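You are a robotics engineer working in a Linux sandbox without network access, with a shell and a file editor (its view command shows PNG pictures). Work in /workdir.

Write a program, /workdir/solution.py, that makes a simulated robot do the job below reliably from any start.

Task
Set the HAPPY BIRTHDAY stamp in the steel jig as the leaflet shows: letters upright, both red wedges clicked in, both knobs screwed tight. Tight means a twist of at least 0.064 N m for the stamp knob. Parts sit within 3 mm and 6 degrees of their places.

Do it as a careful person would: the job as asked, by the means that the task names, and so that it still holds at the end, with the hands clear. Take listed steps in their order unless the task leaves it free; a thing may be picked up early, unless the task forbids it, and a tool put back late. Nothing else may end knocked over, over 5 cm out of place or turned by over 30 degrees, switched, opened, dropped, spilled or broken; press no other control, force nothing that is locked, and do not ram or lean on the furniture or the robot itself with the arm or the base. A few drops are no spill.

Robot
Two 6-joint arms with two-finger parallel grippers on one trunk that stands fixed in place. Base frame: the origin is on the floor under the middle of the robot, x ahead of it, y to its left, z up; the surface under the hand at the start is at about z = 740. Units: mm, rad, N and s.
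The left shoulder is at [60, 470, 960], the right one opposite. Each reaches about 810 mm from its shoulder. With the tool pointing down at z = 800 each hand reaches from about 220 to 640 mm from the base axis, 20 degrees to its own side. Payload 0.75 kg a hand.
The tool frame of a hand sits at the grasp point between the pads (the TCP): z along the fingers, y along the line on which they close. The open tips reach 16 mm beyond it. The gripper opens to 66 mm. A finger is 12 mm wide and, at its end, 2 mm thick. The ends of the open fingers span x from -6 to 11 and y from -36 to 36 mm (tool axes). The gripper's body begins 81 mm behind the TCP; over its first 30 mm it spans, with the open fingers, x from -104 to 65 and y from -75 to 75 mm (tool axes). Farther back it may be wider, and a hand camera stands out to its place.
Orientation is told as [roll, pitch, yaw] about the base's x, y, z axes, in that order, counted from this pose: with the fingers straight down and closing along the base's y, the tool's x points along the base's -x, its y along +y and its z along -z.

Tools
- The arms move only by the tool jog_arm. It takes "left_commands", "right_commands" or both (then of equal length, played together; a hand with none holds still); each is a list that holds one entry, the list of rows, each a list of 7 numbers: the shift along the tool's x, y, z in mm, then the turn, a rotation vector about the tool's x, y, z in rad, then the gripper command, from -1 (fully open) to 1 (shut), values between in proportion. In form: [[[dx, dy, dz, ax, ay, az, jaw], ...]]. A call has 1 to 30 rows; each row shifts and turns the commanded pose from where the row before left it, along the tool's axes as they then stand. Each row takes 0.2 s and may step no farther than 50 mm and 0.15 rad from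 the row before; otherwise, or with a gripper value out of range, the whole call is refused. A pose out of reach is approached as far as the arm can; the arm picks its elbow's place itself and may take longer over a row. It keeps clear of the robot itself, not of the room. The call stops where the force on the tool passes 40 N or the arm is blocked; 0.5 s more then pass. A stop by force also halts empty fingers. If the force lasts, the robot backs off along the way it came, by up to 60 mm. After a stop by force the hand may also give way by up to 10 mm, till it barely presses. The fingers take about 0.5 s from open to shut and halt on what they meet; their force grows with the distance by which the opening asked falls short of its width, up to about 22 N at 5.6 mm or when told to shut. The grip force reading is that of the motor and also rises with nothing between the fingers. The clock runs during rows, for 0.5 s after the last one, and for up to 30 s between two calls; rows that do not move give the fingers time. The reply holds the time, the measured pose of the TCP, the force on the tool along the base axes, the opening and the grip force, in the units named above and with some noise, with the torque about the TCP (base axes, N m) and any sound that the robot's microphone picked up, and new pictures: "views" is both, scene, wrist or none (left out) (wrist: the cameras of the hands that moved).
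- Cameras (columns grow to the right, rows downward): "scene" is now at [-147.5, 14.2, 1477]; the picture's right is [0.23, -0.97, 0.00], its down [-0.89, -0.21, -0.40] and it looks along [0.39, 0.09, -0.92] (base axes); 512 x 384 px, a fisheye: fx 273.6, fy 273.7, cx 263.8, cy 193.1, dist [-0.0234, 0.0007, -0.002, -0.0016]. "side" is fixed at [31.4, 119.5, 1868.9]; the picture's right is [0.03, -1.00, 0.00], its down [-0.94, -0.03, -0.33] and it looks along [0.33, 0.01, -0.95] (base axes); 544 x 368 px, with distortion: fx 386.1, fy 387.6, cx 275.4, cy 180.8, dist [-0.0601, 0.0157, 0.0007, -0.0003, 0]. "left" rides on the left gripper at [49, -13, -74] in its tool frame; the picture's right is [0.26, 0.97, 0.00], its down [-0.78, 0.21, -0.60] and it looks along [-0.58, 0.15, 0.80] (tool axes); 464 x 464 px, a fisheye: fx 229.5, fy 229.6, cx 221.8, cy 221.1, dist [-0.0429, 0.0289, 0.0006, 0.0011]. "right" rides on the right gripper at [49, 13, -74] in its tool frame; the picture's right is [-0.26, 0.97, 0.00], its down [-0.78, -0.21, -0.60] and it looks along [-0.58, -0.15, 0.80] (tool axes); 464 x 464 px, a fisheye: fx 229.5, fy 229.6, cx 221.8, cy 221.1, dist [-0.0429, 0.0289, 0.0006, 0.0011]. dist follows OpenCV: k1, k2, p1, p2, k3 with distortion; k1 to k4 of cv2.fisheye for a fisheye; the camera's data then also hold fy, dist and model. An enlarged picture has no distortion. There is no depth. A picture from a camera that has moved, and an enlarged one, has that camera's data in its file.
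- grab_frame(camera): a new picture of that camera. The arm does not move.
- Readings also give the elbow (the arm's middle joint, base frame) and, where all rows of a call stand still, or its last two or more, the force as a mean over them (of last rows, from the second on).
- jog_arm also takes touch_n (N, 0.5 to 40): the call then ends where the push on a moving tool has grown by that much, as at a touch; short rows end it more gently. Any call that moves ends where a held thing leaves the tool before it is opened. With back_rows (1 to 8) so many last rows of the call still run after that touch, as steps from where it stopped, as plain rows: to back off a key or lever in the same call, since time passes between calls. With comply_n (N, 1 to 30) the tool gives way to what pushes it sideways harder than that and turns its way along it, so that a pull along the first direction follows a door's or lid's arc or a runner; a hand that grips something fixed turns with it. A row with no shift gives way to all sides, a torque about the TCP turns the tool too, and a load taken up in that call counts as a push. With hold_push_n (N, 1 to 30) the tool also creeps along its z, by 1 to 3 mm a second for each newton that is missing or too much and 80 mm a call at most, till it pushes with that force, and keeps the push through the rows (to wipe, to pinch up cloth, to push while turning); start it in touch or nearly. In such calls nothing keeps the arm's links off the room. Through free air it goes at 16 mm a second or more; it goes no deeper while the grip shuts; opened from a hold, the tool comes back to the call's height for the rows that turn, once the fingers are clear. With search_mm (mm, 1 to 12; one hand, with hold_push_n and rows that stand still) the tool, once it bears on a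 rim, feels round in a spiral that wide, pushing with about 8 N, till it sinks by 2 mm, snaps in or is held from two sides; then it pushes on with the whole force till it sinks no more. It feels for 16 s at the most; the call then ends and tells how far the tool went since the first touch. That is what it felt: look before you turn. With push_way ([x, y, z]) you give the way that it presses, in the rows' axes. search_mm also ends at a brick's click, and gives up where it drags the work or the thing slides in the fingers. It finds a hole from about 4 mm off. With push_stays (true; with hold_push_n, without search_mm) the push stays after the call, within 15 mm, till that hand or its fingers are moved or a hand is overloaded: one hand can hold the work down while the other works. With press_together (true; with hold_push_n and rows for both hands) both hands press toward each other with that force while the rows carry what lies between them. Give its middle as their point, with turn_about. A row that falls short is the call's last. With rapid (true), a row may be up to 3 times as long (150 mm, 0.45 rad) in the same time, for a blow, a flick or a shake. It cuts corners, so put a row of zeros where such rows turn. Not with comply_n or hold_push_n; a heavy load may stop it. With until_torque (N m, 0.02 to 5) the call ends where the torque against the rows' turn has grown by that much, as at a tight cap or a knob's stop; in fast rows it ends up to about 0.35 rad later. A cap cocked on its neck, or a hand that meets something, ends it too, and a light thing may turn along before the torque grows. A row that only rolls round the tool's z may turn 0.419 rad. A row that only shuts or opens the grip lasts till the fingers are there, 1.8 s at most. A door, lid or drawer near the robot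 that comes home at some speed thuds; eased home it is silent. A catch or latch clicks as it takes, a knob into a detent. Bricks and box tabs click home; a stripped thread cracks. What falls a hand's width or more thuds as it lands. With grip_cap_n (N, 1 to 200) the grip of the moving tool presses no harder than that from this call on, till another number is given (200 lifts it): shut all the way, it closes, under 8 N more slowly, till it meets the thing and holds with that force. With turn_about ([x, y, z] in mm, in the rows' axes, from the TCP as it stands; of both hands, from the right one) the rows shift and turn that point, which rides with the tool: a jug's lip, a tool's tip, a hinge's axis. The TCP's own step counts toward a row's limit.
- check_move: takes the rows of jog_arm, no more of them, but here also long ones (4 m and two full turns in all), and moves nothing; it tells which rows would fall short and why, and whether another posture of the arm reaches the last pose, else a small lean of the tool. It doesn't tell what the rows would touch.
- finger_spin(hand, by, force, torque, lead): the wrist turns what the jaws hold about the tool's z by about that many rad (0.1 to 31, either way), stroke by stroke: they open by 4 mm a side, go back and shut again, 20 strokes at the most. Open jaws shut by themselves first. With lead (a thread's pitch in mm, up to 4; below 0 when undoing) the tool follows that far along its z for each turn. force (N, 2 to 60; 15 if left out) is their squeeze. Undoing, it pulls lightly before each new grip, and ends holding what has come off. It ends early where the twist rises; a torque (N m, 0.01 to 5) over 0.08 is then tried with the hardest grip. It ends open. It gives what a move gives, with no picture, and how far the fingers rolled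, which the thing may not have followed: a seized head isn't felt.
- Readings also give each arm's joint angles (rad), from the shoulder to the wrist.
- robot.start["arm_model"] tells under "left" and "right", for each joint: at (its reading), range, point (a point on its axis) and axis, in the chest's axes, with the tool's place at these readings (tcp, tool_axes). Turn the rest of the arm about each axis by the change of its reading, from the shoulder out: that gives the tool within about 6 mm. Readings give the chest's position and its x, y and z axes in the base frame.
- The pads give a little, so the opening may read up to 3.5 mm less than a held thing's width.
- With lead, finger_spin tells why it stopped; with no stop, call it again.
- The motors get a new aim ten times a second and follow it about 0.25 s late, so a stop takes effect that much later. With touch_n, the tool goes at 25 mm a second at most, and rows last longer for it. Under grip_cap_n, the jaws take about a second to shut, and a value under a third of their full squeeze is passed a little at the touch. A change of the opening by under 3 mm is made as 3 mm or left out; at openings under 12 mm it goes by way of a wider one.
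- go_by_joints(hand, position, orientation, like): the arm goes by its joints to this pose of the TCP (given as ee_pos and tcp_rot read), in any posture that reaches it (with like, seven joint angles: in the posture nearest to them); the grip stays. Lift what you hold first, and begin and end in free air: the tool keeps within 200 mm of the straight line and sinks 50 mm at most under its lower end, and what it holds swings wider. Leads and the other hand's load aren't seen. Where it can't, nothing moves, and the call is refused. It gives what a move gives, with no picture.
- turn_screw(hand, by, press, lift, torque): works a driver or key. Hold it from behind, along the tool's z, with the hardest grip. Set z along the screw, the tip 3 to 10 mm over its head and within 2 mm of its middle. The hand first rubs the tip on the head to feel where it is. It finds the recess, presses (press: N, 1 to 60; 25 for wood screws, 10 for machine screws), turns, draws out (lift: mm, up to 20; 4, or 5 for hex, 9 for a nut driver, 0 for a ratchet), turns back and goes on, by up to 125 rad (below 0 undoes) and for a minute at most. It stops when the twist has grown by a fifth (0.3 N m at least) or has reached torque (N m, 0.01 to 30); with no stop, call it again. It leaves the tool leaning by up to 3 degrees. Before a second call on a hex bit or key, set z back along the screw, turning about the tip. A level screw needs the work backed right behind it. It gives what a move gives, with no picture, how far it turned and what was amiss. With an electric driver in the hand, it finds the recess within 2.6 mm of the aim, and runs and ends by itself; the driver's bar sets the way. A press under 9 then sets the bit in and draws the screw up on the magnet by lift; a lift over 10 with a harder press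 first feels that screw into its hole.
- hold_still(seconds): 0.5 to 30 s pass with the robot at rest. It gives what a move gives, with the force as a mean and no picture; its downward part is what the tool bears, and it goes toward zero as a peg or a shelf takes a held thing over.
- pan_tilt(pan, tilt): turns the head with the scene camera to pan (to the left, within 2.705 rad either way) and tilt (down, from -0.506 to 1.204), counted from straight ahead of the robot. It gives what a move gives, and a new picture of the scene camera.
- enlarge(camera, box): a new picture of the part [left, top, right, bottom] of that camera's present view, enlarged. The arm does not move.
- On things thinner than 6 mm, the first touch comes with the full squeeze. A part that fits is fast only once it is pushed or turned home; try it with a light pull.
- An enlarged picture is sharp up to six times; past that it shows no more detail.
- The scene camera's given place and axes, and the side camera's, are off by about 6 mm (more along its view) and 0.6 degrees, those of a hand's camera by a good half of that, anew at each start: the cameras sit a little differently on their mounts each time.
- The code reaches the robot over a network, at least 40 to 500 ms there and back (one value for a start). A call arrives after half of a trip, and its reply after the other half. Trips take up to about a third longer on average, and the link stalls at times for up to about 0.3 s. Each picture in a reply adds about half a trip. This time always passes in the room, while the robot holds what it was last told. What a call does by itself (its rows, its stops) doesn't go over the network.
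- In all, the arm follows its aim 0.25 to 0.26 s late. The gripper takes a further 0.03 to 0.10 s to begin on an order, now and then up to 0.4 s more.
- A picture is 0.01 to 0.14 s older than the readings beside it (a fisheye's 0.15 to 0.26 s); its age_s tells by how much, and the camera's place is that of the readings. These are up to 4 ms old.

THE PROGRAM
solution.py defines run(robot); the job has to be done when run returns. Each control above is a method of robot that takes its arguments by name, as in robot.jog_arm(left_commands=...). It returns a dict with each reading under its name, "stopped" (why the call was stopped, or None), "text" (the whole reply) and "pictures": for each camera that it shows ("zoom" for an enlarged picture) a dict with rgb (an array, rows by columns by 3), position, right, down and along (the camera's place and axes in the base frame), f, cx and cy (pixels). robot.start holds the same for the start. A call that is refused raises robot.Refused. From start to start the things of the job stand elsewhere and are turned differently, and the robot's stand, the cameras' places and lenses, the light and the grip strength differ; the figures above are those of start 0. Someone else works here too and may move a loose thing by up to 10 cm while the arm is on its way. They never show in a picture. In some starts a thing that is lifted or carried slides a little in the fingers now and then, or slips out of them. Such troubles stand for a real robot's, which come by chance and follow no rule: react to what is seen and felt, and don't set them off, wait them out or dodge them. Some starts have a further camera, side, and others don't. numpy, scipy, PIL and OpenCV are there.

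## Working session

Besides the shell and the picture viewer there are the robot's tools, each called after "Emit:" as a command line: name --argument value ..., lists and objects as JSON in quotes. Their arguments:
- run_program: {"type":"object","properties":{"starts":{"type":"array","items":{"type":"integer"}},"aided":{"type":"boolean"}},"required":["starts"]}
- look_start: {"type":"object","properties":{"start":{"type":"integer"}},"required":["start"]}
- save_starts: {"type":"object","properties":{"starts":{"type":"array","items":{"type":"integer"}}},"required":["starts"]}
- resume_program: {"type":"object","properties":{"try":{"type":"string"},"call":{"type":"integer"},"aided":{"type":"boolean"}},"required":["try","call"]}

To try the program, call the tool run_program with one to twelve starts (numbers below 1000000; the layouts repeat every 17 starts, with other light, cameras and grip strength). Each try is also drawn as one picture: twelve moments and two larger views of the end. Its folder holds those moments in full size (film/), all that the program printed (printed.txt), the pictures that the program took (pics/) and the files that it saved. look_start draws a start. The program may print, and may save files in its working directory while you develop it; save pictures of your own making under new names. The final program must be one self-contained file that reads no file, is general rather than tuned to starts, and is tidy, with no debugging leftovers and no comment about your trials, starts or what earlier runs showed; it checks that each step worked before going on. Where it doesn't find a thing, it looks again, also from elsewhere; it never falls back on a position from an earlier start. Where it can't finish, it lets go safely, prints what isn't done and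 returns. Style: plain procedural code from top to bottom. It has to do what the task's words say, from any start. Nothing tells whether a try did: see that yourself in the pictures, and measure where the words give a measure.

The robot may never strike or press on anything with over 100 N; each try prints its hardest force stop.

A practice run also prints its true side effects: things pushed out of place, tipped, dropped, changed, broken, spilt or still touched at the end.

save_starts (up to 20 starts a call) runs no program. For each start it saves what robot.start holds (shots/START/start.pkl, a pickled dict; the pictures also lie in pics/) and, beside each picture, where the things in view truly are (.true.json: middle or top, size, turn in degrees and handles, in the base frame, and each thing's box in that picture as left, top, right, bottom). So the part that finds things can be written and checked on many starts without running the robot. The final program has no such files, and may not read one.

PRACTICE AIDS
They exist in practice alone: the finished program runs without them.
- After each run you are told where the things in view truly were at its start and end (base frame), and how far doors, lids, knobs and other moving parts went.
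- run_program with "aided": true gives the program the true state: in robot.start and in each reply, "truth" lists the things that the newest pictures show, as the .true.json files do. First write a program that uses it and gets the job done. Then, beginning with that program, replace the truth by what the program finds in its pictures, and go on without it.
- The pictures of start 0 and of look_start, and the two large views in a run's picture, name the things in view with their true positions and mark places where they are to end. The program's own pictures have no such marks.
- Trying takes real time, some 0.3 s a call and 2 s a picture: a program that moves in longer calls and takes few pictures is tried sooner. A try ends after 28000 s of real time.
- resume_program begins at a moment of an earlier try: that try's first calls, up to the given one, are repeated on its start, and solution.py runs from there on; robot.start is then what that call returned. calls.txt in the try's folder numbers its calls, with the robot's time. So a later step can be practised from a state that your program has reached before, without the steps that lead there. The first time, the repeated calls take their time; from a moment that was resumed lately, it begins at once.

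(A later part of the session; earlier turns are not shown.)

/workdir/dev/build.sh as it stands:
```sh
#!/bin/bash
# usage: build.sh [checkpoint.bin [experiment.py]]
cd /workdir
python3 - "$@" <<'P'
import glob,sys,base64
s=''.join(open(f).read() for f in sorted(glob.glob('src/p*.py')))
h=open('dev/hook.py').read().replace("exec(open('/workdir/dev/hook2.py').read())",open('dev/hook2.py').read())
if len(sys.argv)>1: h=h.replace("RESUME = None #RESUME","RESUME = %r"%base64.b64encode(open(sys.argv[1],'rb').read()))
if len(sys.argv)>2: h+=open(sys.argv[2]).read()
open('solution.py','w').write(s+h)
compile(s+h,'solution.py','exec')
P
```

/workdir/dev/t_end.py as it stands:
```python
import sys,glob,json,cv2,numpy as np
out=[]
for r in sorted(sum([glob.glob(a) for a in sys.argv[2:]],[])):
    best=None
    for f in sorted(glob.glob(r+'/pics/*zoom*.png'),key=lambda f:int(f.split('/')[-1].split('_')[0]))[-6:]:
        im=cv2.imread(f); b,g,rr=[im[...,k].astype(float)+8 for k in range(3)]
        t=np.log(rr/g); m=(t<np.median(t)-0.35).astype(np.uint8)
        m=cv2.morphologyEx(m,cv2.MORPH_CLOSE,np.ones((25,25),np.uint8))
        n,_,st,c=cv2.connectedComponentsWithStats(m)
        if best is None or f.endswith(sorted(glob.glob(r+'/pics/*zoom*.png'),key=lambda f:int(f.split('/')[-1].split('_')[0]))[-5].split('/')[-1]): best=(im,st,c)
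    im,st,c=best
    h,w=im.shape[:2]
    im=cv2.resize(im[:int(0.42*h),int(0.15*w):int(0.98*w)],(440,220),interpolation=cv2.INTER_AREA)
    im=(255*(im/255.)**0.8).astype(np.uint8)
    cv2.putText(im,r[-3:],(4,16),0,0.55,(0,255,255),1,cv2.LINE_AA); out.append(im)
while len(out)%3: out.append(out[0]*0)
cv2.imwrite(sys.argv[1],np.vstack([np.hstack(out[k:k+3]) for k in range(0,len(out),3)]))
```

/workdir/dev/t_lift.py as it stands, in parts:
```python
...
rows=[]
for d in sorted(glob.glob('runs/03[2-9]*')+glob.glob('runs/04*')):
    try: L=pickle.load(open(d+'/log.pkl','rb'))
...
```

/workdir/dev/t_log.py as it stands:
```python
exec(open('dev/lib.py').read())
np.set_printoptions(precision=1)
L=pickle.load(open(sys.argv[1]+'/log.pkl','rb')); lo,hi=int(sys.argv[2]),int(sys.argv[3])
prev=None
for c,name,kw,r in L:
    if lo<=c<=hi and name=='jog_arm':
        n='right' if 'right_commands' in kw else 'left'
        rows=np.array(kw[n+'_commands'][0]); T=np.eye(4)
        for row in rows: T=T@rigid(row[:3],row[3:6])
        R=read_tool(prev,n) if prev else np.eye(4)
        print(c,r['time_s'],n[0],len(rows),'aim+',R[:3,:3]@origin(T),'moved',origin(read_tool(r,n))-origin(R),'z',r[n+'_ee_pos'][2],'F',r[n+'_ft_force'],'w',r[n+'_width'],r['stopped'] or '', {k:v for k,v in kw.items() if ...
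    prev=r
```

```bash
cd /workdir && grep -E "height|TROUBLE|tight" runs/044_start195/say.txt | cut -c1-130 | head -50; python3 dev/t_log.py runs/044_start195 930 1020 | cut -c1-130
```

```text
[921 0s] TROUBLE the frame is not seen in the jig
[933 2170s]   height 19.70 turned 0.0 twist 0.00
[939 2193s]   height 19.46 turned 2.5 twist 0.07
[946 2213s]   height 18.87 turned 5.0 twist 0.02
[952 2234s]   height 18.71 turned 7.5 twist 0.03
[959 2257s]   height 18.23 turned 10.0 twist 0.04
[967 2283s]   height 17.75 turned 12.8 twist 0.08
[973 2306s]   height 17.36 turned 15.3 twist 0.02
[980 2330s]   height 16.89 turned 17.8 twist 0.04
[986 2354s]   height 16.49 turned 20.3 twist 0.04
[994 2376s]   height 16.53 turned 22.6 twist 0.31
[1002 2390s]   height 16.16 turned 23.1 twist 0.23
[1006 2397s] tight 0.18361529875744645
930 2164.9 r 4 aim+ [0. 0. 0.] moved [-0.5  0.1  0.7] z 822.5 F [-4.5, -4.7, -2.0] w 26.4  
931 2168.3 r 13 aim+ [ 0.2 -2.8 -9.2] moved [-1.1 -2.3 -7.8] z 814.7 F [17.8, 20.7, -0.8] w 26.4  
932 2170.1 r 4 aim+ [0. 0. 0.] moved [-0.8 -0.6 -0.7] z 814.0 F [16.7, 20.0, -2.7] w 44.4  
934 2172.0 r 3 aim+ [ -2.4  -4.7 -21.3] moved [1.  1.1 0.7] z 814.7 F [-12.2, -12.9, 1.1] w 44.4  
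935 2173.8 r 4 aim+ [0. 0. 0.] moved [ 0.1  0.  -0.3] z 814.4 F [-1.7, -0.8, 3.9] w 26.4  
936 2184.4 r 27 aim+ [ 4.7 -2.6  2.7] moved [ 5.8 -2.4 -0.7] z 813.7 F [12.9, 15.0, 5.2] w 26.4  {'until_torque': 0.1}
937 2186.7 r 4 aim+ [0. 0. 0.] moved [-0.5  0.5  0.8] z 814.5 F [8.2, 10.2, 0.9] w 44.2  
938 2193.2 r 28 aim+ [-2.7  7.7 19.8] moved [-4.4  1.9  1.7] z 816.2 F [17.0, 19.5, -2.8] w 44.2  
940 2195.1 r 3 aim+ [-0.7  0.  -1.1] moved [-0.1  0.1  0.1] z 816.3 F [-0.1, -1.2, -3.9] w 44.2  
941 2196.6 r 3 aim+ [-1.1 -0.6 -1.9] moved [-0.8  0.  -2.4] z 813.9 F [6.0, 5.7, -3.9] w 44.2  
942 2198.4 r 4 aim+ [0. 0. 0.] moved [-0.5  0.3  0.7] z 814.6 F [-6.7, -7.4, -0.2] w 26.4  
943 2204.6 r 27 aim+ [  2.5  -8.2 -19.7] moved [ 5.4 -3.3 -1.1] z 813.5 F [14.0, 14.7, 8.0] w 26.4  {'until_torque': 0.1}
944 2206.9 r 4 aim+ [0. 0. 0.] moved [0.1 0.5 2. ] z 815.5 F [2.4, 3.1, 1.7] w 44.4  
945 2213.3 r 28 aim+ [-3.1  7.6 19.9] moved [-6.2  3.5 -2.1] z 813.4 F [16.1, 17.8, -2.6] w 44.4  
947 2215.2 r 3 aim+ [ 1.1 -2.1  0.9] moved [ 0.2 -1.2  0.3] z 813.7 F [17.7, 19.6, -2.6] w 44.4  
948 2217.0 r 4 aim+ [0. 0. 0.] moved [ 0.4 -0.5  0.2] z 813.9 F [14.4, 17.3, 0.4] w 26.4  
949 2225.6 r 27 aim+ [  1.7  -7.5 -19.7] moved [ 4.7 -2.1 -0.9] z 813.0 F [0.5, 0.5, 3.0] w 26.4  {'until_torque': 0.1}
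950 2227.4 r 4 aim+ [0. 0. 0.] moved [ 0.  -0.2 -0.3] z 812.7 F [3.3, 4.7, 2.1] w 44.2  
951 2233.8 r 28 aim+ [-3.   7.7 19.8] moved [-4.8  2.3  1.7] z 814.4 F [14.9, 16.7, -2.7] w 44.2  
953 2235.8 r 3 aim+ [ -3.4  -4.4 -22.8] moved [-1.2 -0.2 -3.3] z 811.1 F [-4.2, -3.4, 0.0] w 44.2  
954 2237.1 r 3 aim+ [ 1.8 -0.5  2.6] moved [1.6 1.5 3.8] z 814.9 F [-16.1, -17.0, 0.5] w 44.2  
955 2238.9 r 4 aim+ [0. 0. 0.] moved [-0.2 -0.2 -2.1] z 812.8 F [-0.2, 1.6, 4.1] w 26.2  
956 2247.9 r 27 aim+ [ 4.7 -2.6  2.7] moved [ 5.9 -3.   0.9] z 813.7 F [-16.0, -16.9, -2.2] w 26.4  {'until_torque': 0.1}
957 2250.3 r 4 aim+ [0. 0. 0.] moved [0.  0.5 0.8] z 814.5 F [7.9, 8.6, 2.2] w 44.4  
958 2256.7 r 28 aim+ [-2.8  7.8 19.8] moved [-4.4  3.2  3.9] z 818.4 F [-3.8, -4.9, -4.8] w 44.4  
960 2258.6 r 3 aim+ [-1.3 -1.5 -4.8] moved [-1.6 -1.8 -6.8] z 811.6 F [18.2, 18.8, -2.8] w 44.4  
961 2260.5 r 4 aim+ [0. 0. 0.] moved [ 0.7 -0.2  3.1] z 814.7 F [5.4, 4.0, -4.1] w 26.4  
962 2271.0 r 27 aim+ [  2.4  -8.3 -19.7] moved [ 3.9 -2.4 -1.4] z 813.3 F [-15.4, -16.9, -2.6] w 26.4 stopped in row 27 (right han
963 2272.8 r 5 aim+ [-1.  -1.4 -3.9] moved [-0.2  0.2 -2. ] z 811.3 F [-8.5, -9.2, -0.3] w 26.4  
964 2275.1 r 4 aim+ [0. 0. 0.] moved [-0.3  0.1  0.1] z 811.4 F [8.7, 8.5, 1.6] w 44.4  
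965 2281.9 r 30 aim+ [-2.8  8.5 19.9] moved [-4.9  3.4  0.6] z 812.0 F [18.2, 19.8, -3.5] w 44.4  
966 2283.0 r 1 aim+ [0. 0. 0.] moved [-0.1  0.1  0.2] z 812.2 F [16.8, 18.9, -3.7] w 44.4  
968 2284.9 r 3 aim+ [ -2.6  -5.6 -21.5] moved [ 1.7 -0.8  0.7] z 812.9 F [-15.7, -16.2, 0.3] w 44.4  
969 2286.7 r 4 aim+ [0. 0. 0.] moved [ 0.1 -0.1  0. ] z 812.9 F [10.9, 12.3, 8.4] w 26.2  
970 2297.3 r 27 aim+ [ 6.2 -3.9  2.7] moved [ 3.5 -2.7 -0.8] z 812.1 F [1.4, 2.3, 1.6] w 26.4  {'until_torque': 0.1}
971 2299.2 r 4 aim+ [0. 0. 0.] moved [ 0.1 -0.1 -0.1] z 812.0 F [2.2, 1.3, 1.4] w 44.4  
972 2305.6 r 28 aim+ [-2.8  7.9 19.8] moved [-3.3  4.2  4.9] z 816.9 F [7.6, 7.1, -2.3] w 44.4  
974 2307.5 r 3 aim+ [-0.7 -2.7 -4.4] moved [-2.7 -2.6 -8.6] z 808.3 F [17.9, 19.9, -3.0] w 44.4  
975 2308.9 r 3 aim+ [ 1.6 -0.2  4.2] moved [0.7 0.2 2.2] z 810.5 F [0.0, 0.8, -5.1] w 44.4  
976 2310.6 r 4 aim+ [0. 0. 0.] moved [0.7 0.1 0.9] z 811.4 F [17.6, 20.8, -0.1] w 26.2  
977 2320.9 r 27 aim+ [  0.9  -6.9 -19.6] moved [ 4.5 -2.2 -1. ] z 810.4 F [16.0, 17.0, 3.3] w 26.4  {'until_torque': 0.1}
978 2323.3 r 4 aim+ [0. 0. 0.] moved [0.3 0.1 0.5] z 810.9 F [0.1, -0.3, 0.3] w 44.4  
979 2329.8 r 28 aim+ [-2.9  7.6 19.8] moved [-4.4  2.4  1.7] z 812.6 F [18.9, 19.1, -2.8] w 44.4  
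981 2331.7 r 3 aim+ [ -5.4  -3.9 -22.7] moved [-0.9 -0.4  1.5] z 814.1 F [-3.0, -4.8, 1.3] w 44.4  
982 2333.5 r 4 aim+ [0. 0. 0.] moved [ 0.3  0.4 -0.4] z 813.7 F [12.3, 13.7, 8.4] w 26.4  
983 2345.0 r 27 aim+ [ 6.2 -4.   2.7] moved [ 5.4 -2.5 -0.5] z 813.2 F [13.8, 15.1, 5.7] w 26.4  {'until_torque': 0.1}
984 2347.2 r 4 aim+ [0. 0. 0.] moved [-0.2  0.3  0.5] z 813.7 F [6.4, 8.1, 1.6] w 44.4  
985 2353.6 r 28 aim+ [-2.9  7.6 19.8] moved [-5.7  3.7  1.2] z 814.9 F [16.3, 17.5, -2.9] w 44.4  
987 2355.6 r 3 aim+ [ -0.5  -3.9 -12.3] moved [ 0.2 -3.  -4.8] z 810.1 F [12.6, 13.8, -0.9] w 44.4  
988 2357.4 r 4 aim+ [0. 0. 0.] moved [0.4 0.6 0.8] z 810.9 F [11.5, 13.1, 0.5] w 26.4  
989 2364.6 r 27 aim+ [  4.1  -6.4 -10.6] moved [ 3.6 -0.2 -1.3] z 809.6 F [9.4, 11.5, 1.8] w 26.4 stopped in row 20 (right hand): 
990 2366.6 r 6 aim+ [-0.4 -2.  -1.8] moved [-0.7 -0.7 -0.1] z 809.5 F [15.3, 16.7, 4.8] w 26.4  
991 2368.0 r 3 aim+ [ 0.4 -1.8 -8. ] moved [-0.2  0.  -0.1] z 809.4 F [-2.1, -0.3, 4.8] w 26.4  
992 2370.2 r 4 aim+ [0. 0. 0.] moved [-0.2  0.3  0.3] z 809.7 F [-1.6, -0.3, 0.5] w 44.4  
993 2376.1 r 26 aim+ [-1.5  8.4 29.6] moved [-1.7  1.5  5.4] z 815.1 F [18.4, 19.0, -2.8] w 44.4  
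995 2378.1 r 3 aim+ [ -2.4  -5.4 -25.8] moved [-0.7  0.8 -4.8] z 810.3 F [-15.6, -17.4, 0.0] w 44.4  
996 2379.9 r 4 aim+ [0. 0. 0.] moved [0.2 0.2 0.3] z 810.6 F [-15.8, -17.2, 0.9] w 26.4  
997 2381.1 r 27 aim+ [ 4.7 -2.6  2.7] moved [-0.6  0.3  0.4] z 811.0 F [-13.3, -14.5, -2.1] w 26.4 stopped in row 3 (right hand): 
998 2383.2 r 6 aim+ [ -0.7  -3.9 -12.8] moved [ 1.1  0.3 -0.8] z 810.2 F [-15.1, -16.1, 2.6] w 26.2  
999 2384.6 r 3 aim+ [ 2.3  1.7 14. ] moved [ 0.6 -0.9  1.3] z 811.5 F [-11.7, -14.2, -2.3] w 26.4  
1000 2387.2 r 4 aim+ [0. 0. 0.] moved [-0.1 -0.3  0.7] z 812.2 F [-11.6, -12.4, -0.7] w 44.2  
1001 2389.7 r 8 aim+ [ 1.   3.4 16.6] moved [-0.7 -0.4  0.7] z 812.9 F [13.5, 15.9, -3.6] w 44.2  
1003 2391.7 r 3 aim+ [-1.6 -2.5 -9.7] moved [-0.2 -0.4 -1.4] z 811.5 F [12.6, 14.9, -0.1] w 44.2  
1004 2393.2 r 4 aim+ [0. 0. 0.] moved [ 0.1 -0.1  0. ] z 811.5 F [11.3, 12.7, -0.5] w 44.2  
1005 2395.2 r 6 aim+ [ 2.   2.2 39.1] moved [ 0.6 -0.1 26.5] z 838.0 F [-1.9, -0.3, -7.6] w 44.2  
1006 2397.0 r 4 aim+ [0. 0. 0.] moved [0.8 1.  4.7] z 842.7 F [6.3, 8.2, -3.6] w 66.0  
```

```bash
cd /workdir && dev/build.sh && python3 dev/unused.py; awk 'length>120' src/*.py
```

```text
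unused top ['run']
twice []
claim unused {'free'}
unread fields []
long []
```

Emit:
run_program --starts '[208,211,212,213,215,220,225,228,229,230,232,237]'

```text
start 208: the program ran to its end; ended at 2417 s after 1161 calls; force stops 0; side effects: none; picture: runs/045_start208/film.png
truly, at the start (base frame, mm): stamp frame middle [566.0, -490.0, 754.0], turned 3.0 degrees; flower stamp middle [299.0, -3.0, 758.0], turned -117.0 degrees; letter h stamp middle [485.0, -260.0, 758.0], turned 138.0 degrees; letter a stamp middle [494.0, -395.0, 758.0], turned -164.0 degrees; letter p stamp middle [404.0, 86.0, 758.0], turned -72.0 degrees; letter p stamp middle [319.0, -47.0, 758.0], turned -61.0 degrees; letter y stamp middle [347.0, -102.0, 758.0], turned 170.0 degrees; flower stamp middle [549.0, -185.0, 758.0], turned 95.0 degrees; letter b stamp middle [427.0, -276.0, 758.0], turned 22.0 degrees; letter i stamp middle [552.0, -132.0, 758.0], turned -8.0 degrees; letter r stamp middle [430.0, 296.0, 758.0], turned 70.0 degrees; letter t stamp middle [584.0, 75.0, 758.0], turned -55.0 degrees; letter h stamp middle [539.0, 316.0, 758.0], turned -86.0 degrees; letter d stamp middle [511.0, 356.0, 758.0], turned 12.0 degrees; letter a stamp middle [389.0, -218.0, 758.0], turned 116.0 degrees; letter y stamp middle [398.0, 213.0, 758.0], turned 48.0 degrees
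truly, at the end (base frame, mm): stamp frame middle [452.0, -83.0, 762.0], turned -90.0 degrees; flower stamp middle [473.0, -24.0, 766.0], turned -90.0 degrees; letter h stamp middle [473.0, -44.0, 766.0], turned -90.0 degrees; letter a stamp middle [431.0, -116.0, 766.0], turned -90.0 degrees; letter p stamp middle [473.0, -92.0, 766.0], turned -90.0 degrees; letter y stamp middle [473.0, -108.0, 766.0], turned -90.0 degrees; flower stamp middle [473.0, -128.0, 766.0], turned 90.0 degrees; letter b stamp middle [431.0, -20.0, 766.0], turned -90.0 degrees; letter i stamp middle [431.0, -36.0, 766.0], turned -90.0 degrees; letter r stamp middle [431.0, -52.0, 766.0], turned -90.0 degrees; letter t stamp middle [431.0, -68.0, 766.0], turned -90.0 degrees; letter h stamp middle [431.0, -84.0, 766.0], turned -90.0 degrees; letter d stamp middle [431.0, -100.0, 766.0], turned -90.0 degrees; letter a stamp middle [473.0, -60.0, 766.0], turned -90.0 degrees; letter y stamp middle [431.0, -132.0, 766.0], turned -90.0 degrees; locking wedge middle [473.0, -148.0, 767.0], turned -90.0 degrees
Trouble in screwing the right knob tight: the knob is not as it was seen.
The stamp is set: both wedges have clicked in, and the knobs have taken 0.14 and 0.13 N m.

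start 211: the program ran to its end; ended at 2750 s after 1175 calls; force stops 0; side effects: none; picture: runs/045_start211/film.png
truly, at the start (base frame, mm): stamp frame middle [615.0, -313.0, 754.0], turned -80.0 degrees; flower stamp middle [491.0, 277.0, 758.0], turned -102.0 degrees; letter h stamp middle [397.0, -423.0, 758.0], turned 137.0 degrees; letter a stamp middle [416.0, -333.0, 758.0], turned 161.0 degrees; letter p stamp middle [351.0, 17.0, 758.0], turned 141.0 degrees; letter p stamp middle [577.0, 239.0, 758.0], turned -8.0 degrees; letter y stamp middle [590.0, 193.0, 758.0], turned 80.0 degrees; flower stamp middle [513.0, -383.0, 758.0], turned 104.0 degrees; letter b stamp middle [470.0, -339.0, 758.0], turned 110.0 degrees; letter i stamp middle [472.0, 330.0, 758.0], turned 115.0 degrees; letter r stamp middle [463.0, 213.0, 758.0], turned 57.0 degrees; letter t stamp middle [364.0, -74.0, 758.0], turned -88.0 degrees; letter h stamp middle [577.0, 16.0, 758.0], turned -140.0 degrees; letter d stamp middle [641.0, -22.0, 758.0], turned 132.0 degrees; letter a stamp middle [650.0, -85.0, 758.0], turned 7.0 degrees; letter y stamp middle [431.0, 110.0, 758.0], turned 98.0 degrees
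truly, at the end (base frame, mm): stamp frame middle [502.0, -33.0, 762.0], turned -90.0 degrees; flower stamp middle [523.0, -78.0, 766.0], turned -90.0 degrees; letter h stamp middle [481.0, -34.0, 766.0], turned -90.0 degrees; letter a stamp middle [523.0, -10.0, 766.0], turned -90.0 degrees; letter p stamp middle [523.0, -26.0, 766.0], turned -90.0 degrees; letter p stamp middle [523.0, -42.0, 766.0], turned -90.0 degrees; letter y stamp middle [481.0, -82.0, 766.0], turned -90.0 degrees; flower stamp middle [523.0, 26.0, 766.0], turned -90.0 degrees; letter b stamp middle [481.0, 30.0, 766.0], turned -90.0 degrees; letter i stamp middle [481.0, 14.0, 766.0], turned -90.0 degrees; letter r stamp middle [481.0, -2.0, 766.0], turned -90.0 degrees; letter t stamp middle [481.0, -18.0, 766.0], turned -90.0 degrees; letter h stamp middle [523.0, 6.0, 766.0], turned -90.0 degrees; letter d stamp middle [481.0, -50.0, 766.0], turned -90.0 degrees; letter a stamp middle [481.0, -66.0, 766.0], turned -90.0 degrees; letter y stamp middle [523.0, -58.0, 766.0], turned -90.0 degrees
Trouble in putting the frame into the jig: the right arm was stopped: stopped in row 5 (right hand): the held thing left the tool; the commanded pose is now the measured one.
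The stamp is set: both wedges have clicked in, and the knobs have taken 0.15 and 0.09 N m.

start 212: the program ran to its end; ended at 2566 s after 1162 calls; force stops 0; side effects: none; picture: runs/045_start212/film.png
truly, at the start (base frame, mm): stamp frame middle [738.0, -458.0, 754.0], turned -19.0 degrees; flower stamp middle [412.0, 47.0, 758.0], turned -71.0 degrees; letter h stamp middle [424.0, -336.0, 758.0], turned 29.0 degrees; letter a stamp middle [632.0, -257.0, 758.0], turned 14.0 degrees; letter p stamp middle [380.0, 331.0, 758.0], turned 19.0 degrees; letter p stamp middle [625.0, 263.0, 758.0], turned -1.0 degrees; letter y stamp middle [465.0, 157.0, 758.0], turned -93.0 degrees; flower stamp middle [524.0, -206.0, 758.0], turned -26.0 degrees; letter b stamp middle [564.0, 4.0, 758.0], turned 90.0 degrees; letter i stamp middle [280.0, -7.0, 758.0], turned 146.0 degrees; letter r stamp middle [565.0, 80.0, 758.0], turned 179.0 degrees; letter t stamp middle [461.0, 262.0, 758.0], turned -137.0 degrees; letter h stamp middle [630.0, -138.0, 758.0], turned -9.0 degrees; letter d stamp middle [519.0, 125.0, 758.0], turned -30.0 degrees; letter a stamp middle [337.0, -78.0, 758.0], turned 13.0 degrees; letter y stamp middle [279.0, 124.0, 758.0], turned -83.0 degrees
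truly, at the end (base frame, mm): stamp frame middle [452.0, -133.0, 762.0], turned -90.0 degrees; flower stamp middle [473.0, -179.0, 766.0], turned -90.0 degrees; letter h stamp middle [473.0, -94.0, 766.0], turned -90.0 degrees; letter a stamp middle [431.0, -167.0, 766.0], turned -90.0 degrees; letter p stamp middle [473.0, -143.0, 766.0], turned -90.0 degrees; letter p stamp middle [473.0, -127.0, 766.0], turned -90.0 degrees; letter y stamp middle [431.0, -183.0, 766.0], turned -90.0 degrees; flower stamp middle [473.0, -74.0, 766.0], turned 90.0 degrees; letter b stamp middle [431.0, -70.0, 766.0], turned -90.0 degrees; letter i stamp middle [431.0, -86.0, 766.0], turned -90.0 degrees; letter r stamp middle [431.0, -103.0, 766.0], turned -90.0 degrees; letter t stamp middle [431.0, -119.0, 766.0], turned -90.0 degrees; letter h stamp middle [431.0, -135.0, 766.0], turned -90.0 degrees; letter d stamp middle [431.0, -151.0, 766.0], turned -90.0 degrees; letter a stamp middle [473.0, -111.0, 766.0], turned -90.0 degrees; letter y stamp middle [473.0, -159.0, 766.0], turned -90.0 degrees
Trouble in clicking the wedge in after *HAPPY*: the wedge is not as it was seen.
The stamp is set: both wedges have clicked in, and the knobs have taken 0.25 and 0.27 N m.

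start 213: the program ran to its end; ended at 2915 s after 1330 calls; force stops 0; side effects: none; picture: runs/045_start213/film.png
truly, at the start (base frame, mm): stamp frame middle [630.0, -318.0, 754.0], turned -86.0 degrees; flower stamp middle [653.0, 30.0, 758.0], turned -113.0 degrees; letter h stamp middle [362.0, -306.0, 758.0], turned 66.0 degrees; letter a stamp middle [741.0, -389.0, 758.0], turned -27.0 degrees; letter p stamp middle [412.0, 42.0, 758.0], turned -111.0 degrees; letter p stamp middle [523.0, 417.0, 758.0], turned 38.0 degrees; letter y stamp middle [456.0, 404.0, 758.0], turned -94.0 degrees; flower stamp middle [542.0, -309.0, 758.0], turned 45.0 degrees; letter b stamp middle [590.0, 32.0, 758.0], turned 102.0 degrees; letter i stamp middle [273.0, 342.0, 758.0], turned -104.0 degrees; letter r stamp middle [346.0, 239.0, 758.0], turned 178.0 degrees; letter t stamp middle [545.0, 312.0, 758.0], turned 87.0 degrees; letter h stamp middle [592.0, 206.0, 758.0], turned -155.0 degrees; letter d stamp middle [758.0, 275.0, 758.0], turned 171.0 degrees; letter a stamp middle [393.0, -383.0, 758.0], turned 105.0 degrees; letter y stamp middle [391.0, 92.0, 758.0], turned -59.0 degrees
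truly, at the end (base frame, mm): stamp frame middle [502.0, -33.0, 762.0], turned -90.0 degrees; flower stamp middle [523.0, -78.0, 766.0], turned -90.0 degrees; letter h stamp middle [523.0, 6.0, 766.0], turned -90.0 degrees; letter a stamp middle [481.0, -66.0, 766.0], turned -90.0 degrees; letter p stamp middle [523.0, -26.0, 766.0], turned -90.0 degrees; letter p stamp middle [523.0, -42.0, 766.0], turned -90.0 degrees; letter y stamp middle [523.0, -58.0, 766.0], turned -90.0 degrees; flower stamp middle [523.0, 26.0, 766.0], turned 90.0 degrees; letter b stamp middle [481.0, 30.0, 766.0], turned -90.0 degrees; letter i stamp middle [481.0, 14.0, 766.0], turned -90.0 degrees; letter r stamp middle [481.0, -2.0, 766.0], turned -90.0 degrees; letter t stamp middle [481.0, -18.0, 766.0], turned -90.0 degrees; letter h stamp middle [481.0, -34.0, 766.0], turned -90.0 degrees; letter d stamp middle [481.0, -50.0, 766.0], turned -90.0 degrees; letter a stamp middle [523.0, -10.0, 766.0], turned -90.0 degrees; letter y stamp middle [481.0, -82.0, 766.0], turned -90.0 degrees
The stamp is set: both wedges have clicked in, and the knobs have taken 0.09 and 0.17 N m.

start 215: the program ran to its end; ended at 2639 s after 1232 calls; force stops 0; side effects: none; picture: runs/045_start215/film.png
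truly, at the start (base frame, mm): stamp frame middle [688.0, -412.0, 754.0], turned 34.0 degrees; flower stamp middle [605.0, -51.0, 758.0], turned 96.0 degrees; letter h stamp middle [428.0, -342.0, 758.0], turned -165.0 degrees; letter a stamp middle [496.0, -429.0, 758.0], turned 76.0 degrees; letter p stamp middle [578.0, 218.0, 758.0], turned -76.0 degrees; letter p stamp middle [409.0, -114.0, 758.0], turned 36.0 degrees; letter y stamp middle [569.0, -3.0, 758.0], turned 156.0 degrees; flower stamp middle [656.0, -270.0, 758.0], turned 85.0 degrees; letter b stamp middle [421.0, -394.0, 758.0], turned -125.0 degrees; letter i stamp middle [356.0, 7.0, 758.0], turned -23.0 degrees; letter r stamp middle [541.0, 355.0, 758.0], turned 137.0 degrees; letter t stamp middle [347.0, 198.0, 758.0], turned 60.0 degrees; letter h stamp middle [647.0, 110.0, 758.0], turned 127.0 degrees; letter d stamp middle [623.0, -10.0, 758.0], turned -142.0 degrees; letter a stamp middle [622.0, -161.0, 758.0], turned -29.0 degrees; letter y stamp middle [621.0, 280.0, 758.0], turned 40.0 degrees
truly, at the end (base frame, mm): stamp frame middle [502.0, -83.0, 762.0], turned -90.0 degrees; flower stamp middle [523.0, -128.0, 766.0], turned -90.0 degrees; letter h stamp middle [523.0, -44.0, 766.0], turned -90.0 degrees; letter a stamp middle [523.0, -60.0, 766.0], turned -90.0 degrees; letter p stamp middle [523.0, -92.0, 766.0], turned -90.0 degrees; letter p stamp middle [523.0, -76.0, 766.0], turned -90.0 degrees; letter y stamp middle [523.0, -108.0, 766.0], turned -90.0 degrees; flower stamp middle [523.0, -24.0, 766.0], turned 90.0 degrees; letter b stamp middle [481.0, -20.0, 766.0], turned -90.0 degrees; letter i stamp middle [481.0, -36.0, 766.0], turned -90.0 degrees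; letter r stamp middle [481.0, -52.0, 766.0], turned -90.0 degrees; letter t stamp middle [481.0, -68.0, 766.0], turned -90.0 degrees; letter h stamp middle [481.0, -84.0, 766.0], turned -90.0 degrees; letter d stamp middle [481.0, -100.0, 766.0], turned -90.0 degrees; letter a stamp middle [481.0, -116.0, 766.0], turned -90.0 degrees; letter y stamp middle [481.0, -132.0, 766.0], turned -90.0 degrees
Trouble in clicking the wedge in after *HAPPY*: the wedge lies the other way round.
The stamp is set: both wedges have clicked in, and the knobs have taken 0.13 and 0.16 N m.

start 220: the program ran to its end; ended at 3085 s after 1228 calls; force stops 0; side effects: none; picture: runs/045_start220/film.png
truly, at the start (base frame, mm): stamp frame middle [712.0, -343.0, 754.0], turned -163.0 degrees; flower stamp middle [586.0, 55.0, 758.0], turned 127.0 degrees; letter h stamp middle [296.0, -411.0, 758.0], turned -103.0 degrees; letter a stamp middle [449.0, -240.0, 758.0], turned 47.0 degrees; letter p stamp middle [511.0, 318.0, 758.0], turned 47.0 degrees; letter p stamp middle [591.0, 145.0, 758.0], turned 16.0 degrees; letter y stamp middle [381.0, 217.0, 758.0], turned -141.0 degrees; flower stamp middle [578.0, -69.0, 758.0], turned -90.0 degrees; letter b stamp middle [420.0, -96.0, 758.0], turned 131.0 degrees; letter i stamp middle [588.0, -9.0, 758.0], turned 107.0 degrees; letter r stamp middle [657.0, 130.0, 758.0], turned -120.0 degrees; letter t stamp middle [562.0, 215.0, 758.0], turned 25.0 degrees; letter h stamp middle [485.0, 113.0, 758.0], turned -118.0 degrees; letter d stamp middle [685.0, 252.0, 758.0], turned -154.0 degrees; letter a stamp middle [457.0, -401.0, 758.0], turned 128.0 degrees; letter y stamp middle [601.0, -137.0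, 758.0], turned -69.0 degrees
truly, at the end (base frame, mm): stamp frame middle [502.0, -83.0, 762.0], turned -90.0 degrees; flower stamp middle [523.0, -128.0, 766.0], turned 90.0 degrees; letter h stamp middle [523.0, -44.0, 766.0], turned -90.0 degrees; letter a stamp middle [481.0, -117.0, 766.0], turned -90.0 degrees; letter p stamp middle [523.0, -76.0, 766.0], turned -90.0 degrees; letter p stamp middle [523.0, -92.0, 766.0], turned -90.0 degrees; letter y stamp middle [523.0, -108.0, 766.0], turned -90.0 degrees; flower stamp middle [523.0, -24.0, 766.0], turned -90.0 degrees; letter b stamp middle [481.0, -21.0, 766.0], turned -90.0 degrees; letter i stamp middle [481.0, -37.0, 766.0], turned -90.0 degrees; letter r stamp middle [481.0, -53.0, 766.0], turned -90.0 degrees; letter t stamp middle [481.0, -69.0, 766.0], turned -90.0 degrees; letter h stamp middle [481.0, -85.0, 766.0], turned -90.0 degrees; letter d stamp middle [481.0, -101.0, 766.0], turned -90.0 degrees; letter a stamp middle [523.0, -60.0, 766.0], turned -90.0 degrees; letter y stamp middle [481.0, -133.0, 766.0], turned -90.0 degrees
Trouble in screwing the right knob tight: the knob is not as it was seen.
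The stamp is set: both wedges have clicked in, and the knobs have taken 0.25 and 0.25 N m.

start 225: the program ran to its end; ended at 2402 s after 1085 calls; force stops 0; side effects: none; picture: runs/045_start225/film.png
truly, at the start (base frame, mm): stamp frame middle [566.0, -490.0, 754.0], turned 3.0 degrees; flower stamp middle [299.0, -3.0, 758.0], turned -117.0 degrees; letter h stamp middle [485.0, -260.0, 758.0], turned 138.0 degrees; letter a stamp middle [494.0, -395.0, 758.0], turned -164.0 degrees; letter p stamp middle [404.0, 86.0, 758.0], turned -72.0 degrees; letter p stamp middle [319.0, -47.0, 758.0], turned -61.0 degrees; letter y stamp middle [347.0, -102.0, 758.0], turned 170.0 degrees; flower stamp middle [549.0, -185.0, 758.0], turned 95.0 degrees; letter b stamp middle [427.0, -276.0, 758.0], turned 22.0 degrees; letter i stamp middle [552.0, -132.0, 758.0], turned -8.0 degrees; letter r stamp middle [430.0, 296.0, 758.0], turned 70.0 degrees; letter t stamp middle [584.0, 75.0, 758.0], turned -55.0 degrees; letter h stamp middle [539.0, 316.0, 758.0], turned -86.0 degrees; letter d stamp middle [511.0, 356.0, 758.0], turned 12.0 degrees; letter a stamp middle [389.0, -218.0, 758.0], turned 116.0 degrees; letter y stamp middle [398.0, 213.0, 758.0], turned 48.0 degrees
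truly, at the end (base frame, mm): stamp frame middle [452.0, -83.0, 762.0], turned -90.0 degrees; flower stamp middle [473.0, -24.0, 766.0], turned -90.0 degrees; letter h stamp middle [473.0, -44.0, 766.0], turned -90.0 degrees; letter a stamp middle [431.0, -116.0, 766.0], turned -90.0 degrees; letter p stamp middle [473.0, -92.0, 766.0], turned -90.0 degrees; letter p stamp middle [473.0, -76.0, 766.0], turned -90.0 degrees; letter y stamp middle [473.0, -108.0, 766.0], turned -90.0 degrees; flower stamp middle [473.0, -128.0, 766.0], turned 90.0 degrees; letter b stamp middle [431.0, -20.0, 766.0], turned -90.0 degrees; letter i stamp middle [431.0, -36.0, 766.0], turned -90.0 degrees; letter r stamp middle [431.0, -52.0, 766.0], turned -90.0 degrees; letter t stamp middle [431.0, -68.0, 766.0], turned -90.0 degrees; letter h stamp middle [431.0, -84.0, 766.0], turned -90.0 degrees; letter d stamp middle [431.0, -100.0, 766.0], turned -90.0 degrees; letter a stamp middle [473.0, -60.0, 766.0], turned -90.0 degrees; letter y stamp middle [431.0, -132.0, 766.0], turned -90.0 degrees
Trouble in clicking the wedge in after BIRTHDAY: the wedge lies the other way round.
The stamp is set: both wedges have clicked in, and the knobs have taken 0.18 and 0.20 N m.

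start 228: the program ran to its end; ended at 2602 s after 1185 calls; force stops 0; side effects: none; picture: runs/045_start228/film.png
truly, at the start (base frame, mm): stamp frame middle [615.0, -313.0, 754.0], turned -80.0 degrees; flower stamp middle [491.0, 277.0, 758.0], turned -102.0 degrees; letter h stamp middle [397.0, -423.0, 758.0], turned 137.0 degrees; letter a stamp middle [416.0, -333.0, 758.0], turned 161.0 degrees; letter p stamp middle [351.0, 17.0, 758.0], turned 141.0 degrees; letter p stamp middle [577.0, 239.0, 758.0], turned -8.0 degrees; letter y stamp middle [590.0, 193.0, 758.0], turned 80.0 degrees; flower stamp middle [513.0, -383.0, 758.0], turned 104.0 degrees; letter b stamp middle [470.0, -339.0, 758.0], turned 110.0 degrees; letter i stamp middle [472.0, 330.0, 758.0], turned 115.0 degrees; letter r stamp middle [463.0, 213.0, 758.0], turned 57.0 degrees; letter t stamp middle [364.0, -74.0, 758.0], turned -88.0 degrees; letter h stamp middle [577.0, 16.0, 758.0], turned -140.0 degrees; letter d stamp middle [641.0, -22.0, 758.0], turned 132.0 degrees; letter a stamp middle [650.0, -85.0, 758.0], turned 7.0 degrees; letter y stamp middle [431.0, 110.0, 758.0], turned 98.0 degrees
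truly, at the end (base frame, mm): stamp frame middle [502.0, -33.0, 762.0], turned -90.0 degrees; flower stamp middle [523.0, -78.0, 766.0], turned -90.0 degrees; letter h stamp middle [481.0, -34.0, 766.0], turned -90.0 degrees; letter a stamp middle [523.0, -10.0, 766.0], turned -90.0 degrees; letter p stamp middle [523.0, -26.0, 766.0], turned -90.0 degrees; letter p stamp middle [523.0, -42.0, 766.0], turned -90.0 degrees; letter y stamp middle [481.0, -82.0, 766.0], turned -90.0 degrees; flower stamp middle [523.0, 26.0, 766.0], turned -90.0 degrees; letter b stamp middle [481.0, 30.0, 766.0], turned -90.0 degrees; letter i stamp middle [481.0, 14.0, 766.0], turned -90.0 degrees; letter r stamp middle [481.0, -2.0, 766.0], turned -90.0 degrees; letter t stamp middle [481.0, -18.0, 766.0], turned -90.0 degrees; letter h stamp middle [523.0, 6.0, 766.0], turned -90.0 degrees; letter d stamp middle [481.0, -50.0, 766.0], turned -90.0 degrees; letter a stamp middle [481.0, -66.0, 766.0], turned -90.0 degrees; letter y stamp middle [523.0, -58.0, 766.0], turned -90.0 degrees
The stamp is set: both wedges have clicked in, and the knobs have taken 0.09 and 0.17 N m.

start 229: the program ran to its end; ended at 2447 s after 1133 calls; force stops 0; side effects: none; picture: runs/045_start229/film.png
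truly, at the start (base frame, mm): stamp frame middle [738.0, -458.0, 754.0], turned -19.0 degrees; flower stamp middle [412.0, 47.0, 758.0], turned -71.0 degrees; letter h stamp middle [424.0, -336.0, 758.0], turned 29.0 degrees; letter a stamp middle [632.0, -257.0, 758.0], turned 14.0 degrees; letter p stamp middle [380.0, 331.0, 758.0], turned 19.0 degrees; letter p stamp middle [625.0, 263.0, 758.0], turned -1.0 degrees; letter y stamp middle [465.0, 157.0, 758.0], turned -93.0 degrees; flower stamp middle [524.0, -206.0, 758.0], turned -26.0 degrees; letter b stamp middle [564.0, 4.0, 758.0], turned 90.0 degrees; letter i stamp middle [280.0, -7.0, 758.0], turned 146.0 degrees; letter r stamp middle [565.0, 80.0, 758.0], turned 179.0 degrees; letter t stamp middle [461.0, 262.0, 758.0], turned -137.0 degrees; letter h stamp middle [630.0, -138.0, 758.0], turned -9.0 degrees; letter d stamp middle [519.0, 125.0, 758.0], turned -30.0 degrees; letter a stamp middle [337.0, -78.0, 758.0], turned 13.0 degrees; letter y stamp middle [279.0, 124.0, 758.0], turned -83.0 degrees
truly, at the end (base frame, mm): stamp frame middle [452.0, -133.0, 762.0], turned -90.0 degrees; flower stamp middle [473.0, -178.0, 766.0], turned -91.0 degrees; letter h stamp middle [473.0, -94.0, 766.0], turned -90.0 degrees; letter a stamp middle [431.0, -166.0, 766.0], turned -90.0 degrees; letter p stamp middle [473.0, -142.0, 766.0], turned -90.0 degrees; letter p stamp middle [473.0, -126.0, 766.0], turned -90.0 degrees; letter y stamp middle [431.0, -182.0, 766.0], turned -91.0 degrees; flower stamp middle [473.0, -74.0, 766.0], turned 90.0 degrees; letter b stamp middle [431.0, -70.0, 766.0], turned -90.0 degrees; letter i stamp middle [431.0, -86.0, 766.0], turned -90.0 degrees; letter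 r stamp middle [431.0, -102.0, 766.0], turned -90.0 degrees; letter t stamp middle [431.0, -118.0, 766.0], turned -90.0 degrees; letter h stamp middle [431.0, -134.0, 766.0], turned -90.0 degrees; letter d stamp middle [431.0, -150.0, 766.0], turned -90.0 degrees; letter a stamp middle [473.0, -110.0, 766.0], turned -90.0 degrees; letter y stamp middle [473.0, -158.0, 766.0], turned -90.0 degrees
The stamp is set: both wedges have clicked in, and the knobs have taken 0.12 and 0.11 N m.

start 230: the program ran to its end; ended at 3115 s after 1310 calls; force stops 0; side effects: none; picture: runs/045_start230/film.png
truly, at the start (base frame, mm): stamp frame middle [630.0, -318.0, 754.0], turned -86.0 degrees; flower stamp middle [653.0, 30.0, 758.0], turned -113.0 degrees; letter h stamp middle [362.0, -306.0, 758.0], turned 66.0 degrees; letter a stamp middle [742.0, -389.0, 758.0], turned -27.0 degrees; letter p stamp middle [412.0, 42.0, 758.0], turned -111.0 degrees; letter p stamp middle [523.0, 417.0, 758.0], turned 38.0 degrees; letter y stamp middle [456.0, 404.0, 758.0], turned -94.0 degrees; flower stamp middle [543.0, -309.0, 758.0], turned 45.0 degrees; letter b stamp middle [590.0, 32.0, 758.0], turned 102.0 degrees; letter i stamp middle [272.0, 342.0, 758.0], turned -104.0 degrees; letter r stamp middle [346.0, 239.0, 758.0], turned 178.0 degrees; letter t stamp middle [545.0, 312.0, 758.0], turned 87.0 degrees; letter h stamp middle [592.0, 206.0, 758.0], turned -155.0 degrees; letter d stamp middle [758.0, 275.0, 758.0], turned 171.0 degrees; letter a stamp middle [393.0, -383.0, 758.0], turned 105.0 degrees; letter y stamp middle [391.0, 92.0, 758.0], turned -59.0 degrees
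truly, at the end (base frame, mm): stamp frame middle [502.0, -33.0, 762.0], turned -90.0 degrees; flower stamp middle [523.0, -78.0, 766.0], turned -90.0 degrees; letter h stamp middle [523.0, 6.0, 766.0], turned -90.0 degrees; letter a stamp middle [481.0, -66.0, 766.0], turned -90.0 degrees; letter p stamp middle [523.0, -26.0, 766.0], turned -90.0 degrees; letter p stamp middle [523.0, -42.0, 766.0], turned -90.0 degrees; letter y stamp middle [523.0, -58.0, 766.0], turned -90.0 degrees; flower stamp middle [523.0, 26.0, 766.0], turned 90.0 degrees; letter b stamp middle [481.0, 30.0, 766.0], turned -90.0 degrees; letter i stamp middle [481.0, 14.0, 766.0], turned -90.0 degrees; letter r stamp middle [481.0, -2.0, 766.0], turned -90.0 degrees; letter t stamp middle [481.0, -18.0, 766.0], turned -90.0 degrees; letter h stamp middle [481.0, -34.0, 766.0], turned -90.0 degrees; letter d stamp middle [481.0, -50.0, 766.0], turned -90.0 degrees; letter a stamp middle [523.0, -10.0, 766.0], turned -90.0 degrees; letter y stamp middle [481.0, -82.0, 766.0], turned -90.0 degrees
The stamp is set: both wedges have clicked in, and the knobs have taken 0.11 and 0.18 N m.

start 232: the program ran to its end; ended at 2526 s after 1218 calls; force stops 0; side effects: none; picture: runs/045_start232/film.png
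truly, at the start (base frame, mm): stamp frame middle [688.0, -412.0, 754.0], turned 34.0 degrees; flower stamp middle [605.0, -51.0, 758.0], turned 96.0 degrees; letter h stamp middle [428.0, -342.0, 758.0], turned -165.0 degrees; letter a stamp middle [496.0, -429.0, 758.0], turned 76.0 degrees; letter p stamp middle [578.0, 218.0, 758.0], turned -76.0 degrees; letter p stamp middle [409.0, -114.0, 758.0], turned 36.0 degrees; letter y stamp middle [569.0, -3.0, 758.0], turned 156.0 degrees; flower stamp middle [656.0, -270.0, 758.0], turned 85.0 degrees; letter b stamp middle [421.0, -394.0, 758.0], turned -125.0 degrees; letter i stamp middle [356.0, 7.0, 758.0], turned -23.0 degrees; letter r stamp middle [541.0, 355.0, 758.0], turned 137.0 degrees; letter t stamp middle [347.0, 198.0, 758.0], turned 60.0 degrees; letter h stamp middle [647.0, 110.0, 758.0], turned 127.0 degrees; letter d stamp middle [623.0, -10.0, 758.0], turned -142.0 degrees; letter a stamp middle [622.0, -161.0, 758.0], turned -29.0 degrees; letter y stamp middle [621.0, 280.0, 758.0], turned 40.0 degrees
truly, at the end (base frame, mm): stamp frame middle [502.0, -83.0, 762.0], turned -90.0 degrees; flower stamp middle [523.0, -128.0, 766.0], turned -90.0 degrees; letter h stamp middle [523.0, -44.0, 766.0], turned -90.0 degrees; letter a stamp middle [523.0, -60.0, 766.0], turned -90.0 degrees; letter p stamp middle [523.0, -92.0, 766.0], turned -90.0 degrees; letter p stamp middle [523.0, -76.0, 766.0], turned -90.0 degrees; letter y stamp middle [523.0, -108.0, 766.0], turned -90.0 degrees; flower stamp middle [523.0, -24.0, 766.0], turned 90.0 degrees; letter i stamp middle [481.0, -36.0, 766.0], turned -90.0 degrees; letter r stamp middle [481.0, -52.0, 766.0], turned -90.0 degrees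; letter t stamp middle [481.0, -68.0, 766.0], turned -90.0 degrees; letter h stamp middle [481.0, -84.0, 766.0], turned -90.0 degrees; letter d stamp middle [481.0, -100.0, 766.0], turned -90.0 degrees; letter a stamp middle [481.0, -116.0, 766.0], turned -90.0 degrees; letter y stamp middle [481.0, -132.0, 766.0], turned -90.0 degrees; locking wedge middle [523.0, -148.0, 767.0], turned -90.0 degrees
The stamp is set: both wedges have clicked in, and the knobs have taken 0.09 and 0.13 N m.

start 237: the program ran to its end; ended at 2677 s after 1283 calls; force stops 0; side effects: none; picture: runs/045_start237/film.png
truly, at the start (base frame, mm): stamp frame middle [712.0, -343.0, 754.0], turned -163.0 degrees; flower stamp middle [586.0, 55.0, 758.0], turned 127.0 degrees; letter h stamp middle [296.0, -411.0, 758.0], turned -103.0 degrees; letter a stamp middle [449.0, -240.0, 758.0], turned 47.0 degrees; letter p stamp middle [510.0, 318.0, 758.0], turned 47.0 degrees; letter p stamp middle [591.0, 145.0, 758.0], turned 16.0 degrees; letter y stamp middle [381.0, 217.0, 758.0], turned -141.0 degrees; flower stamp middle [578.0, -69.0, 758.0], turned -90.0 degrees; letter b stamp middle [420.0, -95.0, 758.0], turned 131.0 degrees; letter i stamp middle [588.0, -9.0, 758.0], turned 107.0 degrees; letter r stamp middle [657.0, 130.0, 758.0], turned -120.0 degrees; letter t stamp middle [562.0, 216.0, 758.0], turned 25.0 degrees; letter h stamp middle [485.0, 114.0, 758.0], turned -118.0 degrees; letter d stamp middle [685.0, 252.0, 758.0], turned -154.0 degrees; letter a stamp middle [458.0, -401.0, 758.0], turned 128.0 degrees; letter y stamp middle [601.0, -137.0, 758.0], turned -69.0 degrees
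truly, at the end (base frame, mm): stamp frame middle [502.0, -83.0, 762.0], turned -90.0 degrees; flower stamp middle [523.0, -128.0, 766.0], turned 90.0 degrees; letter h stamp middle [523.0, -44.0, 766.0], turned -90.0 degrees; letter a stamp middle [481.0, -116.0, 766.0], turned -90.0 degrees; letter p stamp middle [523.0, -76.0, 766.0], turned -90.0 degrees; letter p stamp middle [523.0, -92.0, 766.0], turned -90.0 degrees; letter y stamp middle [523.0, -108.0, 766.0], turned -90.0 degrees; flower stamp middle [523.0, -24.0, 766.0], turned -90.0 degrees; letter b stamp middle [481.0, -20.0, 766.0], turned -90.0 degrees; letter i stamp middle [481.0, -36.0, 766.0], turned -90.0 degrees; letter r stamp middle [481.0, -52.0, 766.0], turned -90.0 degrees; letter t stamp middle [481.0, -68.0, 766.0], turned -90.0 degrees; letter h stamp middle [481.0, -84.0, 766.0], turned -90.0 degrees; letter d stamp middle [481.0, -100.0, 766.0], turned -90.0 degrees; letter a stamp middle [523.0, -60.0, 766.0], turned -90.0 degrees; letter y stamp middle [481.0, -133.0, 766.0], turned -90.0 degrees
The stamp is set: both wedges have clicked in, and the knobs have taken 0.11 and 0.10 N m.
```

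```bash
cd /workdir; python3 dev/t_twist.py 'runs/045*' | cut -c1-220; sed -i "s#glob.glob('runs/03\[2-9\]\*')+glob.glob('runs/04\*')#glob.glob(sys.argv[1])#" dev/t_lift.py; python3 dev/t_lift.py 'runs/045*'; python3 dev/t_end.py /tmp/end.png 'runs/045*'
```

```text
045_start208 | base 0.04 max 0.07 stops 0/22 tight [0.15 0.21] 2/2 | base 0.05 max 0.05 stops 2/16 tight [0.13 0.27] 2/2
045_start211 | base 0.04 max 0.04 stops 0/22 tight [0.21 0.15] 2/2 | base 0.05 max 0.05 stops 4/17 tight [0.17] 1/1
045_start212 | base 0.05 max 0.05 stops 3/15 tight [0.24 0.25] 2/2 | base 0.06 max 0.06 stops 1/14 tight [0.3  0.26] 2/2
045_start213 | base 0.02 max 0.04 stops 0/20 tight [0.09 0.09] 2/2 | base 0.05 max 0.03 stops 2/16 tight [0.18 0.23] 2/2
045_start215 | base -0.01 max 0.07 stops 0/30 tight [0.15 0.15] 2/2 | base 0.06 max 0.06 stops 2/16 tight [0.18 0.17] 2/2
045_start220 | base -0.02 max 0.08 stops 0/27 tight [0.26 0.27] 2/2 | base 0.07 max 0.04 stops 0/14 tight [0.24 0.26] 2/2
045_start225 | base 0.04 max 0.05 stops 0/22 tight [0.19 0.21] 2/2 | base 0.03 max 0.06 stops 1/15 tight [0.29 0.21] 2/2
045_start228 | base 0.02 max 0.07 stops 0/22 tight [0.16 0.1 ] 2/2 | base 0.07 max 0.04 stops 1/14 tight [0.15 0.22] 2/2
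045_start229 | base 0.07 max 0.03 stops 2/15 tight [0.12 0.27] 2/2 | base 0.07 max 0.04 stops 0/14 tight [0.22] 1/1
045_start230 | base 0.01 max 0.04 stops 0/20 tight [0.27 0.11] 2/2 | base 0.03 max 0.05 stops 3/16 tight [0.24 0.18] 2/2
045_start232 | base -0.01 max 0.08 stops 0/33 tight [0.08] 1/1 | base 0.03 max 0.07 stops 0/14 tight [0.14] 1/1
045_start237 | base 0.01 max 0.04 stops 0/28 tight [-0.07  0.12  0.1 ] 3/3 | base 0.04 max 0.08 stops 0/14 tight [0.08 0.11 0.18] 3/3
free [-0.08 -0.06  0.    0.05  0.07  0.08] 0.046052631578947366 height err [-0.82 -0.58 -0.4  -0.07  1.3   1.4   1.43]
0.53 045_start211 L7 ('left', 1) n=25 maxrise 0.7 med 0.0
0.54 045_start228 L7 ('left', 1) n=25 maxrise 0.3 med -0.1
0.56 045_start213 L9 ('left', 1) n=22 maxrise 1.6 med 0.1
0.56 045_start230 L9 ('left', 1) n=22 maxrise 2.4 med 0.0
0.57 045_start220 L16 ('left', 0) n=30 maxrise 1.9 med 0.0
0.57 045_start237 L16 ('left', 0) n=32 maxrise 2.2 med -0.2
0.58 045_start225 L4 ('left', 0) n=25 maxrise 0.7 med -0.1
0.59 045_start208 L4 ('left', 0) n=25 maxrise 2.1 med 0.1
0.60 045_start232 L11 ('left', 0) n=35 maxrise 2.9 med -0.4
0.61 045_start215 L11 ('left', 0) n=33 maxrise 2.5 med -0.4
0.62 045_start229 L8 ('right', 0) n=18 maxrise -0.1 med -0.7
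0.63 045_start212 L8 ('right', 0) n=18 maxrise 0.7 med -0.7
0.93 045_start228 L7 ('right', -1) n=16 maxrise -0.3 med -0.9
0.95 045_start211 L7 ('right', -1) n=19 maxrise 0.0 med -0.8
24
0 0.6 8 1.5 2.4
0.6 0.7 4 1.5 2.9
0.8 1 4 -0.1 0.1
1 1.3 4 -0.2 0.1
1.3 3 4 0.2 0.5
```

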